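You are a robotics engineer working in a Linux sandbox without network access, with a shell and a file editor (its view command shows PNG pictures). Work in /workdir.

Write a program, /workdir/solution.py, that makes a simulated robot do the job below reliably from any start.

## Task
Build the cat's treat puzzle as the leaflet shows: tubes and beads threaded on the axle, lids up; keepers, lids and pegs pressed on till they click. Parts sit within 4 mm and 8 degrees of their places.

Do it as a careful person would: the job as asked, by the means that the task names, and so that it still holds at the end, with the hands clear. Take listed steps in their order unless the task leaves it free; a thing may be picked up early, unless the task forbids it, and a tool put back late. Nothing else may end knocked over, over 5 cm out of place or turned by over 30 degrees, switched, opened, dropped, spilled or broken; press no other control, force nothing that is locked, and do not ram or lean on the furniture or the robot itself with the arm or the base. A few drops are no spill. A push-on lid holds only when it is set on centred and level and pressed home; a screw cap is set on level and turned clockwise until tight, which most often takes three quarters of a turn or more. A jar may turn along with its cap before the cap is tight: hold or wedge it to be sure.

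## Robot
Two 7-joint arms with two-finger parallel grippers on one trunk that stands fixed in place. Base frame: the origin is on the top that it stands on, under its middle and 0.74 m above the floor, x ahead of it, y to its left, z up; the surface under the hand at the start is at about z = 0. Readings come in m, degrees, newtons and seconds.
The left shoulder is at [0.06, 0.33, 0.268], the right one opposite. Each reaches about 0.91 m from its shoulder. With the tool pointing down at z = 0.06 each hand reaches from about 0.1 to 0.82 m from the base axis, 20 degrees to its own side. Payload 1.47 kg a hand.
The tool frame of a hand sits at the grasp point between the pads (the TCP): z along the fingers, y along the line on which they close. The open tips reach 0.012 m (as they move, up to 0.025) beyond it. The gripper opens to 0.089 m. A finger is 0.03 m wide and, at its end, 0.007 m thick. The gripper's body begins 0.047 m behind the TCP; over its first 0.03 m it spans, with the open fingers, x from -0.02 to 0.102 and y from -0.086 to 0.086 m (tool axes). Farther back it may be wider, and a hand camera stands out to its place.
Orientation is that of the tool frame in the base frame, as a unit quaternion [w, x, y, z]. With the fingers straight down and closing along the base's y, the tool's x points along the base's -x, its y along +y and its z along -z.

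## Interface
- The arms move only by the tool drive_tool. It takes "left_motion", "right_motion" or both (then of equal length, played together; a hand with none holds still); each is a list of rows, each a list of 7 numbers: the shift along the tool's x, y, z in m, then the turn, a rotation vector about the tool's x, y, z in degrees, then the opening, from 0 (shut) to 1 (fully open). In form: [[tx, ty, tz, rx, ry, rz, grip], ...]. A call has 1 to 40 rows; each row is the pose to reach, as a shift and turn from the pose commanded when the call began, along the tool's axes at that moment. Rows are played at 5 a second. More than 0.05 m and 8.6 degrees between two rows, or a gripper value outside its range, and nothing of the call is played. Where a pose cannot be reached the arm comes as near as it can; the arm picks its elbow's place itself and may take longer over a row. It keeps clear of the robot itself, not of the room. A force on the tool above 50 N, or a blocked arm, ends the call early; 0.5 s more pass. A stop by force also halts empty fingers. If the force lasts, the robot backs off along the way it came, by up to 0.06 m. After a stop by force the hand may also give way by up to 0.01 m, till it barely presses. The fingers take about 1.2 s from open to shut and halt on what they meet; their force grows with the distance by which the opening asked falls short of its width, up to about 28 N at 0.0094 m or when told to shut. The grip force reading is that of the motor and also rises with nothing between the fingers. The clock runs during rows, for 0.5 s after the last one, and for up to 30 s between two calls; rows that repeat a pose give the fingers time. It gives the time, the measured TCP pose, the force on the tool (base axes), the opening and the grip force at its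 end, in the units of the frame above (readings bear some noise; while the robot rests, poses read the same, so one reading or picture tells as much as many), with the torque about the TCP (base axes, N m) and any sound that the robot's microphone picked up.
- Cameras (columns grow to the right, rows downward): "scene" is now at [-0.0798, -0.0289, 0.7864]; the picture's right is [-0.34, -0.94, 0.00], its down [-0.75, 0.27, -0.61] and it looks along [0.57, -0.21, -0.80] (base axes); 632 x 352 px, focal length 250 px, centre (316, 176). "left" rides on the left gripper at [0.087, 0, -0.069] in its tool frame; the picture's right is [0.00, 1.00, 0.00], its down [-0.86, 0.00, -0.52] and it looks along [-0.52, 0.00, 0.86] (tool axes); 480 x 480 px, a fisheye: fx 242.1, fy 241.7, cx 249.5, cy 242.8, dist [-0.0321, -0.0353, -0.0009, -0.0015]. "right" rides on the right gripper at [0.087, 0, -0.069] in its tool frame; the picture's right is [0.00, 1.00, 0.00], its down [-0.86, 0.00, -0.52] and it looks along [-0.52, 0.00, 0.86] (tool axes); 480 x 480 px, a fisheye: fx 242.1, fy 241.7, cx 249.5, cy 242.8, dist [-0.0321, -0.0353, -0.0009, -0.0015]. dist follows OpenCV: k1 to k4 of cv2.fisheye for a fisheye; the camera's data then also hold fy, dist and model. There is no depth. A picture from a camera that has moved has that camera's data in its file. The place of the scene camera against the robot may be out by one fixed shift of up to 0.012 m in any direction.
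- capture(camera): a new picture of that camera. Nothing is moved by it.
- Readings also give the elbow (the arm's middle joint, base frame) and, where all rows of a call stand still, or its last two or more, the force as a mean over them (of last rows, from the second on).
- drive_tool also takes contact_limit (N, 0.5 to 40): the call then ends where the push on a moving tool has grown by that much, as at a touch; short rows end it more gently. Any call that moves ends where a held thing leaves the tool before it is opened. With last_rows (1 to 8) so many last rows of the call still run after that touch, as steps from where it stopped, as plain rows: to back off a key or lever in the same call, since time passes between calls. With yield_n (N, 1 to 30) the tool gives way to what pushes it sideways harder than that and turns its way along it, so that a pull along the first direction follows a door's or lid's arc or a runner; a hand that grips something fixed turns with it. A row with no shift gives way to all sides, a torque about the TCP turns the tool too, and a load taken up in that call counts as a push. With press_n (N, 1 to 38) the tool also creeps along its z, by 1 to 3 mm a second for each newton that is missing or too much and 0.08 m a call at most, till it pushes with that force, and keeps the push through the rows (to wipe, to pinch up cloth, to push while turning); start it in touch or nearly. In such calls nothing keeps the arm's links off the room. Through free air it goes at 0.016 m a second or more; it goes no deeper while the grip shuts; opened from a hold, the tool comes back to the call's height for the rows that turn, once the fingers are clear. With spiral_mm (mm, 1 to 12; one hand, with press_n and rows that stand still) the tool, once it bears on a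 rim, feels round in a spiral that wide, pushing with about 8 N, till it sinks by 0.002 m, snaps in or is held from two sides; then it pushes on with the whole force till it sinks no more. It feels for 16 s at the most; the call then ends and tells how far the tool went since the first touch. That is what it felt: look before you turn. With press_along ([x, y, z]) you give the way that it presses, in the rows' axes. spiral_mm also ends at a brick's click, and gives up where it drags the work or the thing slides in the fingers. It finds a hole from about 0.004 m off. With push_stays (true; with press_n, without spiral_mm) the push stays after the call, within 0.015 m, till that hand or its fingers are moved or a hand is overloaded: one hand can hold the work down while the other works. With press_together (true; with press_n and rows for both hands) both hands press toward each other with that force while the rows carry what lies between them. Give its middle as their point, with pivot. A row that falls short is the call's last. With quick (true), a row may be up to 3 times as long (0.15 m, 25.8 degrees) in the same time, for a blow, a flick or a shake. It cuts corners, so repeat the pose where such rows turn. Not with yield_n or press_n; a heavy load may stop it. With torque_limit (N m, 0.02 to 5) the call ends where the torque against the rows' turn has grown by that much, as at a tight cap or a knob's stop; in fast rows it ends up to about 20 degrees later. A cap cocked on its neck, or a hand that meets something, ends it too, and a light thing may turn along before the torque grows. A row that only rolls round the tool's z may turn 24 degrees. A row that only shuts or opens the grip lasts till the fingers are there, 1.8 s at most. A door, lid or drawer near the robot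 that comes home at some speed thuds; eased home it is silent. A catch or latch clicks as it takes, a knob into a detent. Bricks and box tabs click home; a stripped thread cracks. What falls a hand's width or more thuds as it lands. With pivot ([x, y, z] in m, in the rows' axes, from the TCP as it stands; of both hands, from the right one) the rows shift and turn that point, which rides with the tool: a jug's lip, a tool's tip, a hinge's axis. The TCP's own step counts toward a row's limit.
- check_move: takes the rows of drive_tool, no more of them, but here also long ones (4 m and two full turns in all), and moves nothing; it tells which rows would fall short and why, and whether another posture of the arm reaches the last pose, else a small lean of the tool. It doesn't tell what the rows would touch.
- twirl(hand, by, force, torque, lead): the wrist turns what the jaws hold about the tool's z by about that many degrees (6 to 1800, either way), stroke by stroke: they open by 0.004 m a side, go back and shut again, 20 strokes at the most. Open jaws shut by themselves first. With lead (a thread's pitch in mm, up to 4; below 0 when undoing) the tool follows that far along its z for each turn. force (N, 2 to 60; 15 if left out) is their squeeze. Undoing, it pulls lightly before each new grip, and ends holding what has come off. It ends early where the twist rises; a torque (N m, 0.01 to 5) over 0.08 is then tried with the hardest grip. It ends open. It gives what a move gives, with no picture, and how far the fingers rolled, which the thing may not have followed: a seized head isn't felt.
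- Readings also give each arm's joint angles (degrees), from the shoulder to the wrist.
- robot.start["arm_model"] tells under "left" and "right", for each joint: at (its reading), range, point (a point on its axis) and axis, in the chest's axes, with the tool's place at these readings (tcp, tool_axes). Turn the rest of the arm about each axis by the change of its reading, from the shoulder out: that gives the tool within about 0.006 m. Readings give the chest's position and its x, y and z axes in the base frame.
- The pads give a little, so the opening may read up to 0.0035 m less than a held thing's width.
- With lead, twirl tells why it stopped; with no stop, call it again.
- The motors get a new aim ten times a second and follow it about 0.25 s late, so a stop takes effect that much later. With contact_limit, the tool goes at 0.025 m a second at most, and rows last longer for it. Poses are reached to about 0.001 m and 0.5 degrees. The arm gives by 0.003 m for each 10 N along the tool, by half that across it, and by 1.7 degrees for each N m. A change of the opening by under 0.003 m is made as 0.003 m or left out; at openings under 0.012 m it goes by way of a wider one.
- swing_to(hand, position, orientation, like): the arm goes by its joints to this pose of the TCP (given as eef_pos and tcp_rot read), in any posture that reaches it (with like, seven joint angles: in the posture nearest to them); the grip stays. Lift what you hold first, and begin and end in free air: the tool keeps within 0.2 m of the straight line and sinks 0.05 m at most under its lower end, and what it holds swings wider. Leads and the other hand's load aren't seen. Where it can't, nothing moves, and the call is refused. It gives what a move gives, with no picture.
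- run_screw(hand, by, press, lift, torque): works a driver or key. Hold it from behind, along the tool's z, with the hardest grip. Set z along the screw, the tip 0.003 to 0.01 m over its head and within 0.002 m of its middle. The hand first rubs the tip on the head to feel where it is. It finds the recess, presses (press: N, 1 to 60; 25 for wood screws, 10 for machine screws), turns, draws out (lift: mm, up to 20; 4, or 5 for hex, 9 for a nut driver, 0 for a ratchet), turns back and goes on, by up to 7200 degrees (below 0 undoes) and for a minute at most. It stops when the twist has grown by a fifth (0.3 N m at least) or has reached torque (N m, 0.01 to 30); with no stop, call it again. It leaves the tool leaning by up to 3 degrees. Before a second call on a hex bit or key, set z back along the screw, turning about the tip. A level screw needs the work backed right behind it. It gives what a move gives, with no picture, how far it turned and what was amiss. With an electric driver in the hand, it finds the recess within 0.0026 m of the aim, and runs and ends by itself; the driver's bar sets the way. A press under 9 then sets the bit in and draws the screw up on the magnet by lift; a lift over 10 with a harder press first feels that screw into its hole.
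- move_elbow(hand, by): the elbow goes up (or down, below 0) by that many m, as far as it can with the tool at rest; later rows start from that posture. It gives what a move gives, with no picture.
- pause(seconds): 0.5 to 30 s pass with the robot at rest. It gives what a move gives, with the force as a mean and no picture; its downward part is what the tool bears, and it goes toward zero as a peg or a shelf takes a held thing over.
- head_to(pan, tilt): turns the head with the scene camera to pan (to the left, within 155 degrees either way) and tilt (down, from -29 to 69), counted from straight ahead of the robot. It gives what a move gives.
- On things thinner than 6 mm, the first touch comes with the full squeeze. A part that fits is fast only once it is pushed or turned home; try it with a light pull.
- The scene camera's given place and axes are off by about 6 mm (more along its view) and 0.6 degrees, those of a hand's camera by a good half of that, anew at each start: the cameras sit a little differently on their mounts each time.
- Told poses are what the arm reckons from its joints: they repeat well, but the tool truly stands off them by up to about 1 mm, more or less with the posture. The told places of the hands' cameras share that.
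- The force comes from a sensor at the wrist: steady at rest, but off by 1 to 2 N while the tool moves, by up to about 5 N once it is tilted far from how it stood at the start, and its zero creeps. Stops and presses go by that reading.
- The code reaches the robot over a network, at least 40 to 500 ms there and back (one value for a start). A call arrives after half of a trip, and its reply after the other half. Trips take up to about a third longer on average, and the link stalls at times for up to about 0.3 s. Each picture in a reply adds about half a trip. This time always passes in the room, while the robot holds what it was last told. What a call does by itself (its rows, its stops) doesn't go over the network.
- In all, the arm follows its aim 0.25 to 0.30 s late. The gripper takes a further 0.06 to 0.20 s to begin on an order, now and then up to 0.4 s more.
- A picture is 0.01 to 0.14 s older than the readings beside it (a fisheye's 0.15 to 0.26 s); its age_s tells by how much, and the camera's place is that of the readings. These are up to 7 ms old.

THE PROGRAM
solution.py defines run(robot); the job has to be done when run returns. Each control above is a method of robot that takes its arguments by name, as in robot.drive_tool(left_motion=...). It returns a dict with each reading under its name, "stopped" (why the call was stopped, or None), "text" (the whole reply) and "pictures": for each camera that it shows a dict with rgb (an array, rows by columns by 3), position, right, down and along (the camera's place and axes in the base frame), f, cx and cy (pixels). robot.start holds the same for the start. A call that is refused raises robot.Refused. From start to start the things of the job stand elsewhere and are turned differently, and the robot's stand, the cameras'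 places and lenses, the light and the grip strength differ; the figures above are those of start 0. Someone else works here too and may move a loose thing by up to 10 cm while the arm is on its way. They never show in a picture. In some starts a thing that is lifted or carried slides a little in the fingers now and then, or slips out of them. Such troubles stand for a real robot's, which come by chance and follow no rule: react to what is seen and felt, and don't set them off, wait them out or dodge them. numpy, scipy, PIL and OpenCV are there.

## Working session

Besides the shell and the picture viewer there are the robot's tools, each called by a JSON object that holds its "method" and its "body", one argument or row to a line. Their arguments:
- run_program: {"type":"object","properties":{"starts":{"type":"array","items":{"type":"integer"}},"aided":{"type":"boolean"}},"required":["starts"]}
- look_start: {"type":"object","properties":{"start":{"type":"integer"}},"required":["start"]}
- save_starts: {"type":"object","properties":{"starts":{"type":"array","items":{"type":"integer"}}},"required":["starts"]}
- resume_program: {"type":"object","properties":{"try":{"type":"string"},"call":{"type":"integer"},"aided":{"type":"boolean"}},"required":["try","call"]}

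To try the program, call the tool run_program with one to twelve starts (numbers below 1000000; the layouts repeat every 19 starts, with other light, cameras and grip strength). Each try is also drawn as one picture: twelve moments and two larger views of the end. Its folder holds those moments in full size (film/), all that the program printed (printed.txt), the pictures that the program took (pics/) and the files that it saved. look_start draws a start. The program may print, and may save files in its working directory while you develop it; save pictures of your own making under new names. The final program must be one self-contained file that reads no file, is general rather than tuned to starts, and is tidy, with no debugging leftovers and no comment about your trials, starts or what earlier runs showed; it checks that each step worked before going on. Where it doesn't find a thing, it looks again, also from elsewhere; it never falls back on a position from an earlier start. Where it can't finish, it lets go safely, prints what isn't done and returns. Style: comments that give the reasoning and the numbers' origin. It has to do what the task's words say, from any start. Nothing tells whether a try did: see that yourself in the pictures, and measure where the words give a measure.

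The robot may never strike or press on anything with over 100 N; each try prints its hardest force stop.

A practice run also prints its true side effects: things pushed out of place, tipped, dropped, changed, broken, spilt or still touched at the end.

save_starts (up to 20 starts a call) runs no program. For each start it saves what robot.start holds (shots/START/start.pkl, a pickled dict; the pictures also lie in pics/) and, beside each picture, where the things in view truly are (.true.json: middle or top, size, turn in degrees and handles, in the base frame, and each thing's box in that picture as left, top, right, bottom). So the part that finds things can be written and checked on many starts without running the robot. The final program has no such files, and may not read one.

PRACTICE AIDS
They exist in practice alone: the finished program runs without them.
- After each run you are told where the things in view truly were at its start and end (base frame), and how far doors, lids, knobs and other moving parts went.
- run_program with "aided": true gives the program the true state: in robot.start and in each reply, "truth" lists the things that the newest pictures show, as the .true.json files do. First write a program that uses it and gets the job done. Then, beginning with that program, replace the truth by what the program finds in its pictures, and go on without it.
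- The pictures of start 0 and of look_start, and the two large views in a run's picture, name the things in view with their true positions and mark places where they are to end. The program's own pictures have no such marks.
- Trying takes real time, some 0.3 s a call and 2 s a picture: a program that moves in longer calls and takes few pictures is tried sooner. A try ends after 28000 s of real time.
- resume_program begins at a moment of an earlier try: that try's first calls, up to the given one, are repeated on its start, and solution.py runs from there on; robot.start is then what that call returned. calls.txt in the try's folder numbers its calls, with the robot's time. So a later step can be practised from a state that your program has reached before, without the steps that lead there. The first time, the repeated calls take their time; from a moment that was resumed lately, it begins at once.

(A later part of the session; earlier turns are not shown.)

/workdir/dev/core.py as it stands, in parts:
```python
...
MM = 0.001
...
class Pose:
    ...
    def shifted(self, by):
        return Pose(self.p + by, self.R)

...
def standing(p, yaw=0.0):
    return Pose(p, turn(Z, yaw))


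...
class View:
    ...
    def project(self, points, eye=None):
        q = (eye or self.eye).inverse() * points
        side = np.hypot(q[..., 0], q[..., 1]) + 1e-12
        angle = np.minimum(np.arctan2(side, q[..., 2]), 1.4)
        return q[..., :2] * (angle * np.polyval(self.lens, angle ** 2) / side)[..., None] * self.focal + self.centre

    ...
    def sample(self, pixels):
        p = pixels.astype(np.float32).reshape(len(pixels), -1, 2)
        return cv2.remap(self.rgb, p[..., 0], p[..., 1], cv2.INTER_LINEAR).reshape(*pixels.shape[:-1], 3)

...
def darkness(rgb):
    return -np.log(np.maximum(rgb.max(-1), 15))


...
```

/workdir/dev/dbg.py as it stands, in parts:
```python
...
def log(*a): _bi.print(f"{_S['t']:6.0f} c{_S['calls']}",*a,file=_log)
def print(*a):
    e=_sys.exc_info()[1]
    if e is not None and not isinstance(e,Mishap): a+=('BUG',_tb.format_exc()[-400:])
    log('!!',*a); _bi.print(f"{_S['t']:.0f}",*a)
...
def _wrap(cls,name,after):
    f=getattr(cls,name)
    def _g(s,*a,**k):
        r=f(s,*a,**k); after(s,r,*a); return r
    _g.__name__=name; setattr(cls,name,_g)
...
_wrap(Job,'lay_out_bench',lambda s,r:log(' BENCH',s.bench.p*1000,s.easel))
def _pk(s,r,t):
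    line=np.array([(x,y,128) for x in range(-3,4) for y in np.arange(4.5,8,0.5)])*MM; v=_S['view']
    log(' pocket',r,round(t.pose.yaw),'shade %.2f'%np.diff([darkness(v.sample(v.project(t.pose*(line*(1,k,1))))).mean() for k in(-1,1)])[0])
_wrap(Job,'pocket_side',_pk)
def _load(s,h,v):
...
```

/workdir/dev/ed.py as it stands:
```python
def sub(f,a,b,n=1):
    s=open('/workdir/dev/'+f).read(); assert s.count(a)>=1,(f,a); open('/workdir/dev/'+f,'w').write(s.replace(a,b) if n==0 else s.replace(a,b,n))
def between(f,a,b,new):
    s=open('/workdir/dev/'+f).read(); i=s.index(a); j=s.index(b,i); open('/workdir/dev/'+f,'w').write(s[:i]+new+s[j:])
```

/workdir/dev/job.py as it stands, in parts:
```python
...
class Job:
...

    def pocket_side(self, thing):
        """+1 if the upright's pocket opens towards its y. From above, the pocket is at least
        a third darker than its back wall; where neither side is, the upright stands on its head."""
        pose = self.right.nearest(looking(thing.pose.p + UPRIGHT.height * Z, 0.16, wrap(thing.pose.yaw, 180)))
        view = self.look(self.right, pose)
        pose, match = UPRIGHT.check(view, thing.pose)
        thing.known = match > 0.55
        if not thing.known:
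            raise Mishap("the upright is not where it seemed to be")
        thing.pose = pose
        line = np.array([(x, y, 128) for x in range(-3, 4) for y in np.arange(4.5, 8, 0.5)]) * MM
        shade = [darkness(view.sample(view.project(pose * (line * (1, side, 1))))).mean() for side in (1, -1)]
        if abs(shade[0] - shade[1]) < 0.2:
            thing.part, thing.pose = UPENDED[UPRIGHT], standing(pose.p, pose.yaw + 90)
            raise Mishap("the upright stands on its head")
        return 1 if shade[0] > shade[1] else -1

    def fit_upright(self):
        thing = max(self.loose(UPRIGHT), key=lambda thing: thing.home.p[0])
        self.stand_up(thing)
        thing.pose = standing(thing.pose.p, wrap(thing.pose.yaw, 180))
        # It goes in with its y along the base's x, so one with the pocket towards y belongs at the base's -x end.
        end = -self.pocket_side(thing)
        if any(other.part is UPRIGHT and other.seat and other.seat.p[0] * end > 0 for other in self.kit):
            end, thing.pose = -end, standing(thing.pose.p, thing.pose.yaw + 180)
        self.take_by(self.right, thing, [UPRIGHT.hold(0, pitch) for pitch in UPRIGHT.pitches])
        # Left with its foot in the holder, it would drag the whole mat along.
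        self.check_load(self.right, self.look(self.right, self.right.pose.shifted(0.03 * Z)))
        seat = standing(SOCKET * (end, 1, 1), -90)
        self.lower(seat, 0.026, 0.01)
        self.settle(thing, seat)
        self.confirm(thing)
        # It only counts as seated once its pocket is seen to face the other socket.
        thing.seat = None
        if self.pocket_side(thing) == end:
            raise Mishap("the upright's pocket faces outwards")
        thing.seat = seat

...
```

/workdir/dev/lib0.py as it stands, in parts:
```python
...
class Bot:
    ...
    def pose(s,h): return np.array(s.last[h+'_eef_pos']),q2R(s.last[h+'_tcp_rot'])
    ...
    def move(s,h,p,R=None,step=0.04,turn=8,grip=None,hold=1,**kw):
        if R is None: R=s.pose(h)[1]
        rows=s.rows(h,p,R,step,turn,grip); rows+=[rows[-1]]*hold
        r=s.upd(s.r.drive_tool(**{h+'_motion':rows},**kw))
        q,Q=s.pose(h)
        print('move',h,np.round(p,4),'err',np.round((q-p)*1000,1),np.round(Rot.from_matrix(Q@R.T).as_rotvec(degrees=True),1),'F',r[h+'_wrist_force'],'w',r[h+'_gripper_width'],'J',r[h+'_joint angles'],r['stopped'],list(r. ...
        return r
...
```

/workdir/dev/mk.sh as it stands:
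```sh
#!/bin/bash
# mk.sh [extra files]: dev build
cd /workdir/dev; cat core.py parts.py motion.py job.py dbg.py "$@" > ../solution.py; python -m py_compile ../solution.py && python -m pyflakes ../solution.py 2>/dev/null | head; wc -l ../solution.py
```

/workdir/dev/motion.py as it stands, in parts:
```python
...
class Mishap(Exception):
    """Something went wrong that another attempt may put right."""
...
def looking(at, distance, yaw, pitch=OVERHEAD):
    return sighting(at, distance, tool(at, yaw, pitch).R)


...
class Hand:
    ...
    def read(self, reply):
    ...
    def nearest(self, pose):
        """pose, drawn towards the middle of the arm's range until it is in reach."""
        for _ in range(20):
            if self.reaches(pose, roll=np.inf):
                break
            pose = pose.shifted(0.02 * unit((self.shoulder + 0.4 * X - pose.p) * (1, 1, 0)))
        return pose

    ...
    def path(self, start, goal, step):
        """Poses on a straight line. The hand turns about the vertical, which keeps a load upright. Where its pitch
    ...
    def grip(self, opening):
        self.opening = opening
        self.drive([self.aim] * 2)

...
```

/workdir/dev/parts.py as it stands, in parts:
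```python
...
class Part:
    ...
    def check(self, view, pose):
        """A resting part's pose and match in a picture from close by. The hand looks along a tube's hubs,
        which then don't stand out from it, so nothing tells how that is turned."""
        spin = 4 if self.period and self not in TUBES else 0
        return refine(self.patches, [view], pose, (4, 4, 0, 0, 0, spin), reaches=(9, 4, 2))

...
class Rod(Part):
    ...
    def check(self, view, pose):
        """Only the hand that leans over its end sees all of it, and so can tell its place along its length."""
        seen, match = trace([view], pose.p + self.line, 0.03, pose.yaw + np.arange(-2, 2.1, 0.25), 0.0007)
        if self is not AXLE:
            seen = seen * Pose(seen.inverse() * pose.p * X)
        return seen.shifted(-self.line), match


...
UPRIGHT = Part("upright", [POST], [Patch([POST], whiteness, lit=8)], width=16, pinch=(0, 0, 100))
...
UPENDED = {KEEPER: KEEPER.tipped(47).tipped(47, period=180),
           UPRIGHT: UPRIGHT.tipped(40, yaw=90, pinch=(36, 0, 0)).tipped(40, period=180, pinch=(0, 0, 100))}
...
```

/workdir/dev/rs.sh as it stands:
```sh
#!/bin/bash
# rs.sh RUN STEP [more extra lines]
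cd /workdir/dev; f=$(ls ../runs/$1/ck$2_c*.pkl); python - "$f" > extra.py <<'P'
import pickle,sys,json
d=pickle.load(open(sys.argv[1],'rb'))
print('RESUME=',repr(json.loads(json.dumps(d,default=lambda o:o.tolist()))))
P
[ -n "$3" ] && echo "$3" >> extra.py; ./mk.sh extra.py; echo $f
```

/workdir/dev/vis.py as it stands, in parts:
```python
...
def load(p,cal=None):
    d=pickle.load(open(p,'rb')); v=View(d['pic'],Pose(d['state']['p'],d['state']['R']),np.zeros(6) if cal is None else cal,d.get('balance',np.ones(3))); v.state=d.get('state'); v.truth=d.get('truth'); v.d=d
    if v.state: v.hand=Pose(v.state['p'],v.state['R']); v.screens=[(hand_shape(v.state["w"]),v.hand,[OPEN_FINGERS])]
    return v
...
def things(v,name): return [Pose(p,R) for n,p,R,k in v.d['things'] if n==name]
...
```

```bash
cd /workdir/dev; r=$(ls ../runs | tail -1); echo $r; ./lg $r 3 200 'STEP|grip|!!|truth (axle|ora|gre|pur)|sight_axle axle|touch lower' 44 150
```

```text
061_start62
c5 grip 0.000 w 0.04 F [0.3 0. 0.1] J [34 30 26 116 3 22 -47]
c6 grip 0.020 w 0.02 F [-0.5 0.5 0. ] J [-10 -20 -26 165 25 49 -133]
c8 grip 0.000 w 0.0101 F [-0.5 0.3 0.1] J [-11 -19 -27 164 24 50 -134]
c10 grip 0.052 w 0.0517 F [0.1 0.9 -0.2] J [34 30 27 117 3 22 -47]
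c15 truth axle [0.321, 0.258, 0.063] yaw -80.0 tilt 1
c19 fit sight_axle axle d [-0.2 -0.9 0.4] [-0.2 -0. -0.1] m 1.00 true z [0.058, 0.068] vs truth [-0.1 1. 0.5 -0.1] tip [341.1 142.2 63.5]
c19 STEP 15 free_axle
c20 grip 0.030 w 0.0301 F [-0.3 0.3 0. ] J [-10 -21 -26 165 25 48 -132]
c21 STEP 16 hang_axle
c27 truth axle [0.321, 0.257, 0.063] yaw -80.0 tilt 6
c30 grip 0.000 w 0.04 F [-0.7 0.5 1.2] J [52 46 20 80 -17 56 -25]
c34 truth axle [0.517, -0.245, 0.223] yaw -73.0 tilt 11
c34 truth orange treat tube [0.538, -0.317, 0.202] yaw 107.0 tilt 1
c34 truth green treat tube [0.517, -0.245, 0.204] yaw 107.0 tilt 0
c34 truth purple treat tube [0.495, -0.173, 0.202] yaw 107.0 tilt 1
c37 truth axle [0.516, -0.246, 0.177] yaw -73.0 tilt 11
c37 truth orange treat tube [0.538, -0.318, 0.156] yaw 107.0 tilt 1
c37 truth green treat tube [0.516, -0.246, 0.158] yaw 107.0 tilt 0
c37 truth purple treat tube [0.494, -0.174, 0.156] yaw 107.0 tilt 1
c39 touch lower<hang_axle short 6.5 [517.6 -245.7 120.9] F [0.2 0.4 0. ]
c40 grip 0.054 w 0.0536 F [0. 0.7 0.4] J [7 7 4 127 -1 45 -96]
c41 STEP 17 space_tubes
c45 truth axle [0.517, -0.246, 0.125] yaw -73.0 tilt 11
c45 truth orange treat tube [0.539, -0.318, 0.104] yaw 107.0 tilt 0
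c45 truth green treat tube [0.517, -0.246, 0.104] yaw 107.0 tilt 1
c45 truth purple treat tube [0.495, -0.173, 0.104] yaw 107.0 tilt 1
c45 truth axle keeper [0.45, -0.573, 0.016] yaw 92.0 tilt 0
c45 truth axle keeper [0.529, -0.57, 0.016] yaw 92.0 tilt 0
c45 STEP 19 retire
c46 !! Not done: first keeper, second keeper, lid on the orange tube, lid on the green tube, lid on the purple tube, peg 1, peg 2, peg 3, peg 4, cup, 
c46 !! end 46 calls 307 pics
```

```bash
cd /workdir/dev; cat > fl.py <<'E'
_lg=Job.let_go; _n=[0]
def _drag(j,hand,spare=0.018):
    if _sys._getframe(1).f_code.co_name=='centre_axle':
        _n[0]+=1
        if _n[0]<3: hand.move(hand.pose.shifted(-(0.008-0.002*_n[0])*j.bench.R[:,0]),step=0.003)
        if _n[0]==2: j.left.load=None; j.left.grip(0.02)
    _lg(j,hand,spare)
Job.let_go=_drag
E
./rs.sh 056_start62 14 "$(cat fl.py)
STOP_AT=18"
```

```text
2088 ../solution.py
../runs/056_start62/ck14_c373.pkl
```

{"method": "resume_program", "body": {
  "try": "056_start62",
  "call": 373,
  "aided": true
}}

```text
start 62: the program ran to its end; ended at 1104 s after 90 calls; force stops 0; side effects: none; picture: runs/062_start62/film.png
truly, at the start (base frame, m): cat puzzle base middle [0.565, -0.232, 0.021], turned 107.0 degrees; upright middle [0.452, -0.643, 0.072], turned 92.0 degrees; upright middle [0.532, -0.64, 0.072], turned -88.0 degrees; axle middle [0.557, 0.047, 0.023], turned -2.0 degrees; orange treat tube middle [0.559, 0.127, 0.052], turned 88.0 degrees; green treat tube middle [0.459, 0.13, 0.052], turned 88.0 degrees; purple treat tube middle [0.659, 0.124, 0.052], turned 88.0 degrees; spacer bead middle [0.642, -0.647, 0.018], turned 92.0 degrees; spacer bead middle [0.64, -0.587, 0.018], turned 92.0 degrees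; paw cup middle [0.638, -0.497, 0.025], turned 92.0 degrees; axle keeper middle [0.45, -0.573, 0.016], turned 92.0 degrees; axle keeper middle [0.53, -0.571, 0.016], turned 92.0 degrees; tube lid middle [0.662, 0.214, 0.015], turned 88.0 degrees; tube lid middle [0.562, 0.217, 0.015], turned 88.0 degrees; tube lid middle [0.462, 0.22, 0.015], turned 88.0 degrees; maze peg middle [0.438, -0.518, 0.03], turned 92.0 degrees
truly, at the end (base frame, m): cat puzzle base middle [0.565, -0.232, 0.021], turned 107.0 degrees; upright middle [0.55, -0.356, 0.079], turned 107.0 degrees; upright middle [0.483, -0.136, 0.079], turned -73.0 degrees; axle middle [0.517, -0.246, 0.125], turned -73.0 degrees; orange treat tube middle [0.538, -0.318, 0.104], turned 107.0 degrees; green treat tube middle [0.517, -0.246, 0.104], turned 107.0 degrees; purple treat tube middle [0.495, -0.174, 0.104], turned 107.0 degrees; spacer bead middle [0.528, -0.282, 0.124], turned 17.0 degrees; spacer bead middle [0.506, -0.21, 0.124], turned 16.0 degrees; paw cup middle [0.637, -0.497, 0.025], turned 92.0 degrees; axle keeper middle [0.45, -0.573, 0.016], turned 92.0 degrees; axle keeper middle [0.529, -0.57, 0.016], turned 92.0 degrees; tube lid middle [0.662, 0.214, 0.015], turned 88.0 degrees; tube lid middle [0.562, 0.217, 0.015], turned 88.0 degrees; tube lid middle [0.462, 0.22, 0.015], turned 88.0 degrees; maze peg middle [0.438, -0.518, 0.03], turned 92.0 degrees
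934 centre_axle: the axle doesn't stand out evenly
961 centre_axle: the left hand has lost the axle
1104 Not done: first keeper, second keeper, lid on the orange tube, lid on the green tube, lid on the purple tube, peg 1, peg 2, peg 3, peg 4, cup, finding all parts in their places at the end
1104 end 90 calls 311 pics
```

```bash
cd /workdir/dev; r=$(ls ../runs | tail -1); echo $r; ./lg $r 3 200 'STEP|grip|!!|truth (axle \[|ora|gre|pur)|sight_axle axle|touch lower|SHORT' 44 150
```

```text
062_start62
c5 grip 0.000 w 0.04 F [-0.1 0.6 0. ] J [34 30 27 117 3 22 -47]
c6 grip 0.020 w 0.0196 F [-0.6 0.1 -0.1] J [-10 -20 -26 165 25 49 -133]
c8 grip 0.000 w 0.0101 F [-0.6 0.1 0. ] J [-11 -19 -27 164 24 50 -134]
c11 grip 0.052 w 0.0517 F [0.4 0.9 0. ] J [33 29 27 118 3 21 -48]
c16 truth axle [0.321, 0.257, 0.063] yaw -80.0 tilt 3
c16 truth orange treat tube [0.335, 0.179, 0.044] yaw 100.0 tilt 0
c20 fit sight_axle axle d [-0.4 -1. -0. ] [-0. 0. -0.2] m 1.00 true z [0.058, 0.068] vs truth [-0.3 0.4 0.2 -0.2] tip [340.6 141.6 62.9]
c20 !! centre_axle: the axle doesn't stand out evenly
c28 grip 0.000 w 0.04 F [0.4 0.7 0. ] J [34 29 26 117 4 22 -49]
c31 grip 0.020 w 0.02 F [-0.3 0.2 0.1] J [-9 -21 -25 166 26 48 -131]
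c32 grip 0.052 w 0.0517 F [0.5 1.1 -0.1] J [33 29 26 118 4 22 -49]
c33 !! centre_axle: the left hand has lost the axle
c40 truth axle [0.322, 0.252, 0.063] yaw -80.0 tilt 3
c40 truth orange treat tube [0.336, 0.175, 0.044] yaw 100.0 tilt 0
c40 truth green treat tube [0.322, 0.253, 0.044] yaw 100.0 tilt 0
c40 truth purple treat tube [0.309, 0.327, 0.044] yaw 100.0 tilt 0
c43 grip 0.000 w 0.04 F [0.6 1.3 2.4] J [34 29 26 118 5 21 -51]
c47 grip 0.020 w 0.02 F [-0.3 -0.1 0. ] J [-11 -19 -28 163 23 50 -135]
c49 grip 0.000 w 0.0101 F [-0.6 0.3 -0.1] J [-8 -21 -26 166 25 48 -131]
c51 grip 0.052 w 0.0517 F [0.6 1.2 -0.3] J [34 29 26 118 5 21 -50]
c56 truth axle [0.323, 0.248, 0.063] yaw -80.0 tilt 4
c56 truth green treat tube [0.323, 0.249, 0.044] yaw 100.0 tilt 0
c56 truth purple treat tube [0.309, 0.322, 0.044] yaw 100.0 tilt 0
c60 fit sight_axle axle d [0.5 0.6 0.3] [-0.1 -0. 0.3] m 0.94 true z [0.058, 0.069] tilt 4 vs truth [-0.4 0.4 0.8 -0.1] tip [342.9 132.7 64. ]
c60 STEP 15 free_axle
c61 grip 0.030 w 0.0295 F [-0.7 0.1 -0.3] J [-10 -21 -23 166 27 48 -132]
c62 STEP 16 hang_axle
c72 grip 0.000 w 0.04 F [0.1 0.5 1. ] J [52 44 18 83 -15 55 -26]
c76 truth axle [0.517, -0.247, 0.223] yaw -73.0 tilt 4
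c76 truth orange treat tube [0.538, -0.318, 0.202] yaw 107.0 tilt 0
c76 truth green treat tube [0.517, -0.246, 0.204] yaw 107.0 tilt 0
c76 truth purple treat tube [0.495, -0.174, 0.202] yaw 107.0 tilt 0
c79 truth axle [0.517, -0.246, 0.178] yaw -73.0 tilt 4
c79 truth orange treat tube [0.538, -0.317, 0.157] yaw 107.0 tilt 1
c79 truth green treat tube [0.516, -0.246, 0.159] yaw 107.0 tilt 0
c79 truth purple treat tube [0.495, -0.173, 0.157] yaw 107.0 tilt 1
c81 touch lower<hang_axle short 6.7 [516.8 -246.3 121.1] F [0.1 0.8 0.3]
c82 grip 0.054 w 0.0536 F [0.1 0.6 0.7] J [9 7 1 127 -1 45 -95]
c83 STEP 17 space_tubes
c87 truth axle [0.517, -0.246, 0.125] yaw -73.0 tilt 0
c87 truth orange treat tube [0.538, -0.318, 0.104] yaw 107.0 tilt 2
c87 truth green treat tube [0.517, -0.246, 0.104] yaw 107.0 tilt 1
c87 truth purple treat tube [0.495, -0.174, 0.104] yaw 107.0 tilt 1
c87 STEP 19 retire
... 2 more
```

```bash
cd /workdir/dev; cat > fl.py <<'E'
_ps=Job.pocket_side; _n=[0]
def _flip(j,t):
    _n[0]+=1
    return _ps(j,t)*(-1 if _n[0]==3 else 1)
Job.pocket_side=_flip
STOP_AT=8
E
./mk.sh fl.py
```

```text
2084 ../solution.py
```

{"method": "run_program", "body": {
  "starts": [59,60],
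  "aided": true
}}

```text
start 59: the program ran to its end; ended at 365 s after 181 calls; force stops 0; side effects: none; picture: runs/063_start59/film.png
truly, at the start (base frame, m): cat puzzle base middle [0.5, -0.199, 0.021], turned 105.0 degrees; upright middle [0.45, -0.628, 0.072], turned 96.0 degrees; upright middle [0.529, -0.62, 0.072], turned -84.0 degrees; axle middle [0.564, 0.045, 0.023], turned 9.0 degrees; orange treat tube middle [0.552, 0.124, 0.052], turned 99.0 degrees; green treat tube middle [0.453, 0.109, 0.052], turned 99.0 degrees; purple treat tube middle [0.651, 0.139, 0.052], turned 99.0 degrees; spacer bead middle [0.64, -0.619, 0.018], turned 96.0 degrees; spacer bead middle [0.634, -0.559, 0.018], turned 96.0 degrees; paw cup middle [0.624, -0.469, 0.025], turned 96.0 degrees; axle keeper middle [0.443, -0.559, 0.016], turned 96.0 degrees; axle keeper middle [0.522, -0.55, 0.016], turned 96.0 degrees; tube lid middle [0.637, 0.228, 0.015], turned 99.0 degrees; tube lid middle [0.538, 0.213, 0.015], turned 99.0 degrees; tube lid middle [0.439, 0.198, 0.015], turned 99.0 degrees; maze peg middle [0.427, -0.505, 0.03], turned 96.0 degrees
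truly, at the end (base frame, m): cat puzzle base middle [0.5, -0.199, 0.021], turned 105.0 degrees; upright middle [0.481, -0.323, 0.079], turned 104.0 degrees; upright middle [0.423, -0.1, 0.079], turned -76.0 degrees; axle middle [0.564, 0.045, 0.023], turned 9.0 degrees; orange treat tube middle [0.552, 0.124, 0.052], turned 99.0 degrees; green treat tube middle [0.453, 0.109, 0.052], turned 99.0 degrees; purple treat tube middle [0.651, 0.139, 0.052], turned 99.0 degrees; spacer bead middle [0.639, -0.619, 0.018], turned 96.0 degrees; spacer bead middle [0.633, -0.559, 0.018], turned 96.0 degrees; paw cup middle [0.624, -0.469, 0.025], turned 96.0 degrees; axle keeper middle [0.442, -0.558, 0.016], turned 96.0 degrees; axle keeper middle [0.522, -0.55, 0.016], turned 96.0 degrees; tube lid middle [0.637, 0.228, 0.015], turned 99.0 degrees; tube lid middle [0.538, 0.213, 0.015], turned 99.0 degrees; tube lid middle [0.439, 0.198, 0.015], turned 99.0 degrees; maze peg middle [0.427, -0.505, 0.03], turned 96.0 degrees
254 fit_upright: the upright's pocket faces outwards
365 Not done: purple tube, first bead, green tube, second bead, pushing the axle on, orange tube, centring the axle, letting go of the axle, hanging the axle, spacing the tubes, first keeper, second keeper, lid on the orange tube, lid on the green tube, lid on the purple tube, peg 1, peg 2, peg 3, peg 4, cup, finding all parts in their places at the end
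365 end 181 calls 40 pics

start 60: the program ran to its end; ended at 394 s after 173 calls; force stops 0; side effects: none; picture: runs/063_start60/film.png
truly, at the start (base frame, m): cat puzzle base middle [0.53, -0.244, 0.021], turned 92.0 degrees; upright middle [0.445, -0.635, 0.072], turned 90.0 degrees; upright middle [0.525, -0.635, 0.072], turned -90.0 degrees; axle middle [0.567, 0.022, 0.023], turned -3.0 degrees; orange treat tube middle [0.57, 0.102, 0.052], turned 87.0 degrees; green treat tube middle [0.471, 0.106, 0.052], turned 87.0 degrees; purple treat tube middle [0.67, 0.097, 0.052], turned 87.0 degrees; spacer bead middle [0.635, -0.645, 0.018], turned 90.0 degrees; spacer bead middle [0.635, -0.585, 0.018], turned 90.0 degrees; paw cup middle [0.635, -0.495, 0.025], turned 90.0 degrees; axle keeper middle [0.445, -0.565, 0.016], turned 90.0 degrees; axle keeper middle [0.525, -0.565, 0.016], turned 90.0 degrees; tube lid middle [0.674, 0.187, 0.015], turned 87.0 degrees; tube lid middle [0.574, 0.192, 0.015], turned 87.0 degrees; tube lid middle [0.474, 0.196, 0.015], turned 87.0 degrees; maze peg middle [0.435, -0.51, 0.03], turned 90.0 degrees
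truly, at the end (base frame, m): cat puzzle base middle [0.53, -0.244, 0.021], turned 92.0 degrees; upright middle [0.483, -0.36, 0.079], turned 91.0 degrees; upright middle [0.477, -0.13, 0.079], turned -88.0 degrees; axle middle [0.567, 0.022, 0.023], turned -3.0 degrees; orange treat tube middle [0.57, 0.102, 0.052], turned 87.0 degrees; green treat tube middle [0.471, 0.106, 0.052], turned 87.0 degrees; purple treat tube middle [0.67, 0.097, 0.052], turned 87.0 degrees; spacer bead middle [0.635, -0.645, 0.018], turned 90.0 degrees; spacer bead middle [0.635, -0.585, 0.018], turned 90.0 degrees; paw cup middle [0.635, -0.495, 0.025], turned 90.0 degrees; axle keeper middle [0.445, -0.565, 0.016], turned 90.0 degrees; axle keeper middle [0.525, -0.565, 0.016], turned 90.0 degrees; tube lid middle [0.674, 0.187, 0.015], turned 87.0 degrees; tube lid middle [0.574, 0.192, 0.015], turned 87.0 degrees; tube lid middle [0.474, 0.196, 0.015], turned 87.0 degrees; maze peg middle [0.435, -0.51, 0.03], turned 90.0 degrees
274 fit_upright: the upright's pocket faces outwards
394 Not done: purple tube, first bead, green tube, second bead, pushing the axle on, orange tube, centring the axle, letting go of the axle, hanging the axle, spacing the tubes, first keeper, second keeper, lid on the orange tube, lid on the green tube, lid on the purple tube, peg 1, peg 2, peg 3, peg 4, cup, finding all parts in their places at the end
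394 end 173 calls 38 pics
```

```bash
cd /workdir/dev; for r in $(ls ../runs | tail -2); do echo $r; ./lg $r 70 900 'STEP|!!|^ *pocket|pick (l|r)|spot|SHORT' 30 130; done
```

```text
063_start59
c78 STEP 5 lay_out_bench
c81 STEP 6 fit_upright
c86 pocket -1 6 shade -1.19
c86 pick right upright w 16 room 34.7 heading 6 lean 0 tips z 83.0 snags 0 [0. 0. 100.]
c109 pocket -1 14 shade -0.82
c109 STEP 7 fit_upright
c113 pocket 1 6 shade 0.49
c113 pick right upright w 16 room 55.0 heading -174 lean 0 tips z 83.0 snags 0 [0. 0. 100.]
c138 pocket -1 14 shade -0.93
c138 !! fit_upright: the upright's pocket faces outwards
c142 pocket -1 14 shade -0.81
c142 pick right upright w 16 room 48.6 heading 14 lean 0 tips z 90.0 snags 0 [0. 0. 100.]
c148 spot right upright [323.4 130.9 0. ] 160 heading -20 for right
c153 pick right upright w 16 room 48.2 heading 160 lean 0 tips z 75.0 snags 0 [0. 0. 100.]
c179 pocket 1 14 shade 0.59
c179 STEP 9 retire
c181 !! Not done: purple tube, first bead, green tube, second bead, pushing the axle on, orange tube, centring the axle, letting g
c181 !! end 181 calls 40 pics
063_start60
c72 STEP 5 lay_out_bench
c75 STEP 6 fit_upright
c80 pocket -1 0 shade -0.83
c80 pick right upright w 16 room 34.5 heading 0 lean 0 tips z 83.0 snags 0 [0. 0. 100.]
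c101 pocket -1 2 shade -0.40
c101 STEP 7 fit_upright
c106 pocket 1 0 shade 0.43
c106 pick right upright w 16 room 55.0 heading -180 lean 0 tips z 83.0 snags 0 [0. 0. 100.]
c131 pocket -1 2 shade -0.47
c131 !! fit_upright: the upright's pocket faces outwards
c135 pocket -1 2 shade -0.40
c135 pick right upright w 16 room 48.6 heading 2 lean 0 tips z 90.0 snags 0 [0. 0. 100.]
c141 spot right upright [350.4 130.9 0. ] 140 heading -40 for right
c145 pick right upright w 16 room 63.4 heading 140 lean 0 tips z 75.0 snags 0 [0. 0. 100.]
c171 pocket 1 2 shade 0.32
c171 STEP 9 retire
c173 !! Not done: purple tube, first bead, green tube, second bead, pushing the axle on, orange tube, centring the axle, letting g
c173 !! end 173 calls 38 pics
```

```bash
cd /workdir/dev; for r in 063_start59 063_start60; do grep -B1 ' pocket -\?1' ../runs/$r/log.txt | grep -o ' m [0-9.]*' | tr '\n' ' '; echo; done; python - <<'E'
from ed import *
between('job.py','    def pocket_side(self, thing):','        pose = self.right.nearest(looking(thing.pose.p + UPRIGHT.height','''    def pocket_shade(self, thing):
        """How much darker an upright's top is towards its y than opposite; the dark side is that of its pocket."""
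''')
between('job.py','        if abs(shade[0] - shade[1]) < 0.2:','    def fit_upright(self):','''        return shade[0] - shade[1]

''')
sub('job.py','''        # It goes in with its y along the base's x, so one with the pocket towards y belongs at the base's -x end.
        end = -self.pocket_side(thing)
''','''        shade = self.pocket_shade(thing)
        # The pocket is at least a third darker than its back wall.
        if abs(shade) < 0.2:
            thing.part, thing.pose = UPENDED[UPRIGHT], standing(thing.pose.p, thing.pose.yaw + 90)
            raise Mishap("the upright stands on its head")
        # It goes in with its y along the base's x, so one with the pocket towards y belongs at the base's -x end.
        end = -np.sign(shade)
''')
sub('job.py','''        if self.pocket_side(thing) == end:''','''        if self.pocket_shade(thing) * end > 0:''')
sub('dbg.py',"""def _pk(s,r,t):
    line=np.array([(x,y,128) for x in range(-3,4) for y in np.arange(4.5,8,0.5)])*MM; v=_S['view']
    log(' pocket',r,round(t.pose.yaw),'shade %.2f'%np.diff([darkness(v.sample(v.project(t.pose*(line*(1,k,1))))).mean() for k in(-1,1)])[0])
_wrap(Job,'pocket_side',_pk)""","_wrap(Job,'pocket_shade',lambda s,r,t:log(f' pocket {r:.2f}',round(t.pose.yaw)))")
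E
sed -n '/def pocket_shade/,/def fit_keeper/p' job.py; ./mk.sh
cat > t61.py <<'E'
exec(open('vis.py').read())
import os,re
seen=set(); out=[]
for d in sorted(glob.glob('/workdir/runs/0[3-6]*_start*'))[::-1]:
    st=d.split('start')[1]
    if st in seen or not os.path.exists(d+'/log.txt'): continue
    ns=re.findall(r'pic (\d+) r pocket_side',open(d+'/log.txt').read())
    if len(ns)<2 or int(ns[0])>100: continue
    seen.add(st); r=[]
    for n in ns[:3]:
        p=f'{d}/v{int(n):03d}.pkl'; dd=pickle.load(open(p,'rb')); v=load(p,dd['mount'].copy())
        q=min(things(v,'upright'),key=lambda q:np.linalg.norm(v.project(q.p+0.128*Z)-v.centre)); q,m=UPRIGHT.check(v,q)
        line=np.array([(x,y,128) for x in range(-3,4) for y in np.arange(4.5,8,0.5)])*MM
        if m>0.55: r.append(abs(np.diff([darkness(v.sample(v.project(q*(line*(1,k,1))))).mean() for k in(-1,1)])[0]))
    out.append((round(float(min(r,default=9)),2),st))
print(sorted(out))
E
python t61.py
```

```text
 m 0.88  m 0.98  m 0.90  m 0.94  m 0.94  m 0.92 
 m 0.85  m 0.89  m 0.98  m 0.94  m 0.94  m 0.91 
    def pocket_shade(self, thing):
        """How much darker an upright's top is towards its y than opposite; the dark side is that of its pocket."""
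        pose = self.right.nearest(looking(thing.pose.p + UPRIGHT.height * Z, 0.16, wrap(thing.pose.yaw, 180)))
        view = self.look(self.right, pose)
        pose, match = UPRIGHT.check(view, thing.pose)
        thing.known = match > 0.55
        if not thing.known:
            raise Mishap("the upright is not where it seemed to be")
        thing.pose = pose
        line = np.array([(x, y, 128) for x in range(-3, 4) for y in np.arange(4.5, 8, 0.5)]) * MM
        shade = [darkness(view.sample(view.project(pose * (line * (1, side, 1))))).mean() for side in (1, -1)]
        return shade[0] - shade[1]

    def fit_upright(self):
        thing = max(self.loose(UPRIGHT), key=lambda thing: thing.home.p[0])
        self.stand_up(thing)
        thing.pose = standing(thing.pose.p, wrap(thing.pose.yaw, 180))
        shade = self.pocket_shade(thing)
        # The pocket is at least a third darker than its back wall.
        if abs(shade) < 0.2:
            thing.part, thing.pose = UPENDED[UPRIGHT], standing(thing.pose.p, thing.pose.yaw + 90)
            raise Mishap("the upright stands on its head")
        # It goes in with its y along the base's x, so one with the pocket towards y belongs at the base's -x end.
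        end = -np.sign(shade)
        if any(other.part is UPRIGHT and other.seat and other.seat.p[0] * end > 0 for other in self.kit):
            end, thing.pose = -end, standing(thing.pose.p, thing.pose.yaw + 180)
        self.take_by(self.right, thing, [UPRIGHT.hold(0, pitch) for pitch in UPRIGHT.pitches])
        # Left with its foot in the holder, it would drag the whole mat along.
        self.check_load(self.right, self.look(self.right, self.right.pose.shifted(0.03 * Z)))
        seat = standing(SOCKET * (end, 1, 1), -90)
        self.lower(seat, 0.026, 0.01)
        self.settle(thing, seat)
        self.confirm(thing)
        # It only counts as seated once its pocket is seen to face the other socket.
        thing.seat = None
        if self.pocket_shade(thing) * end > 0:
            raise Mishap("the upright's pocket faces outwards")
        thing.seat = seat

    def fit_keeper(self, end):
2076 ../solution.py
[(0.3, '64'), (0.32, '38'), (0.33, '43'), (0.35, '37'), (0.36, '50'), (0.36, '55'), (0.36, '57'), (0.39, '34'), (0.39, '48'), (0.4, '40'), (0.4, '56'), (0.4, '60'), (0.4, '65'), (0.43, '66'), (0.44, '52'), (0.44, '61'), (0.45, '36'), (0.45, '39'), (0.45, '58'), (0.46, '46'), (0.46, '53'), (0.47, '45'), (0.47, '54'), (0.48, '42'), (0.48, '44'), (0.49, '47'), (0.49, '59'), (0.5, '33'), (0.51, '35'), (0.52, '51'), (0.55, '41'), (0.57, '49'), (0.57, '63'), (0.64, '62')]
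```

```bash
cd /workdir/dev; python - <<'E'
from ed import *
sub('job.py','''        # The pocket is at least a third darker than its back wall.
        if abs(shade) < 0.2:''','''        # A pocket gives 0.3 or more, the plain foot next to nothing.
        if abs(shade) < 0.15:''')
s=open('core.py').read()
open('core.py','w').write('''"""Builds the cat's treat puzzle in the leaflet's order: uprights, axle with tubes and beads, keepers, lids, pegs, cup.

Seeing: each part is a few convex solids with a colour. Its pose is found by laying its outline on the edges in the
hand cameras' pictures, after each camera has been calibrated on the base.

Working: the left hand holds the axle level over the bare top while the right hand threads it. The right hand then
hangs it in the uprights and fits the other parts, the last millimetres by feel, pressing until it hears the click.

Checking: a part is looked at just before it is taken, and again in the fingers before it is fitted. A step that goes
wrong raises a Mishap and is begun afresh; what was moved or dropped is then searched for and stood up again.

Lengths are in m and angles in degrees, unless said otherwise.
"""
'''+s)
E
./mk.sh
```

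```text
2089 ../solution.py
```

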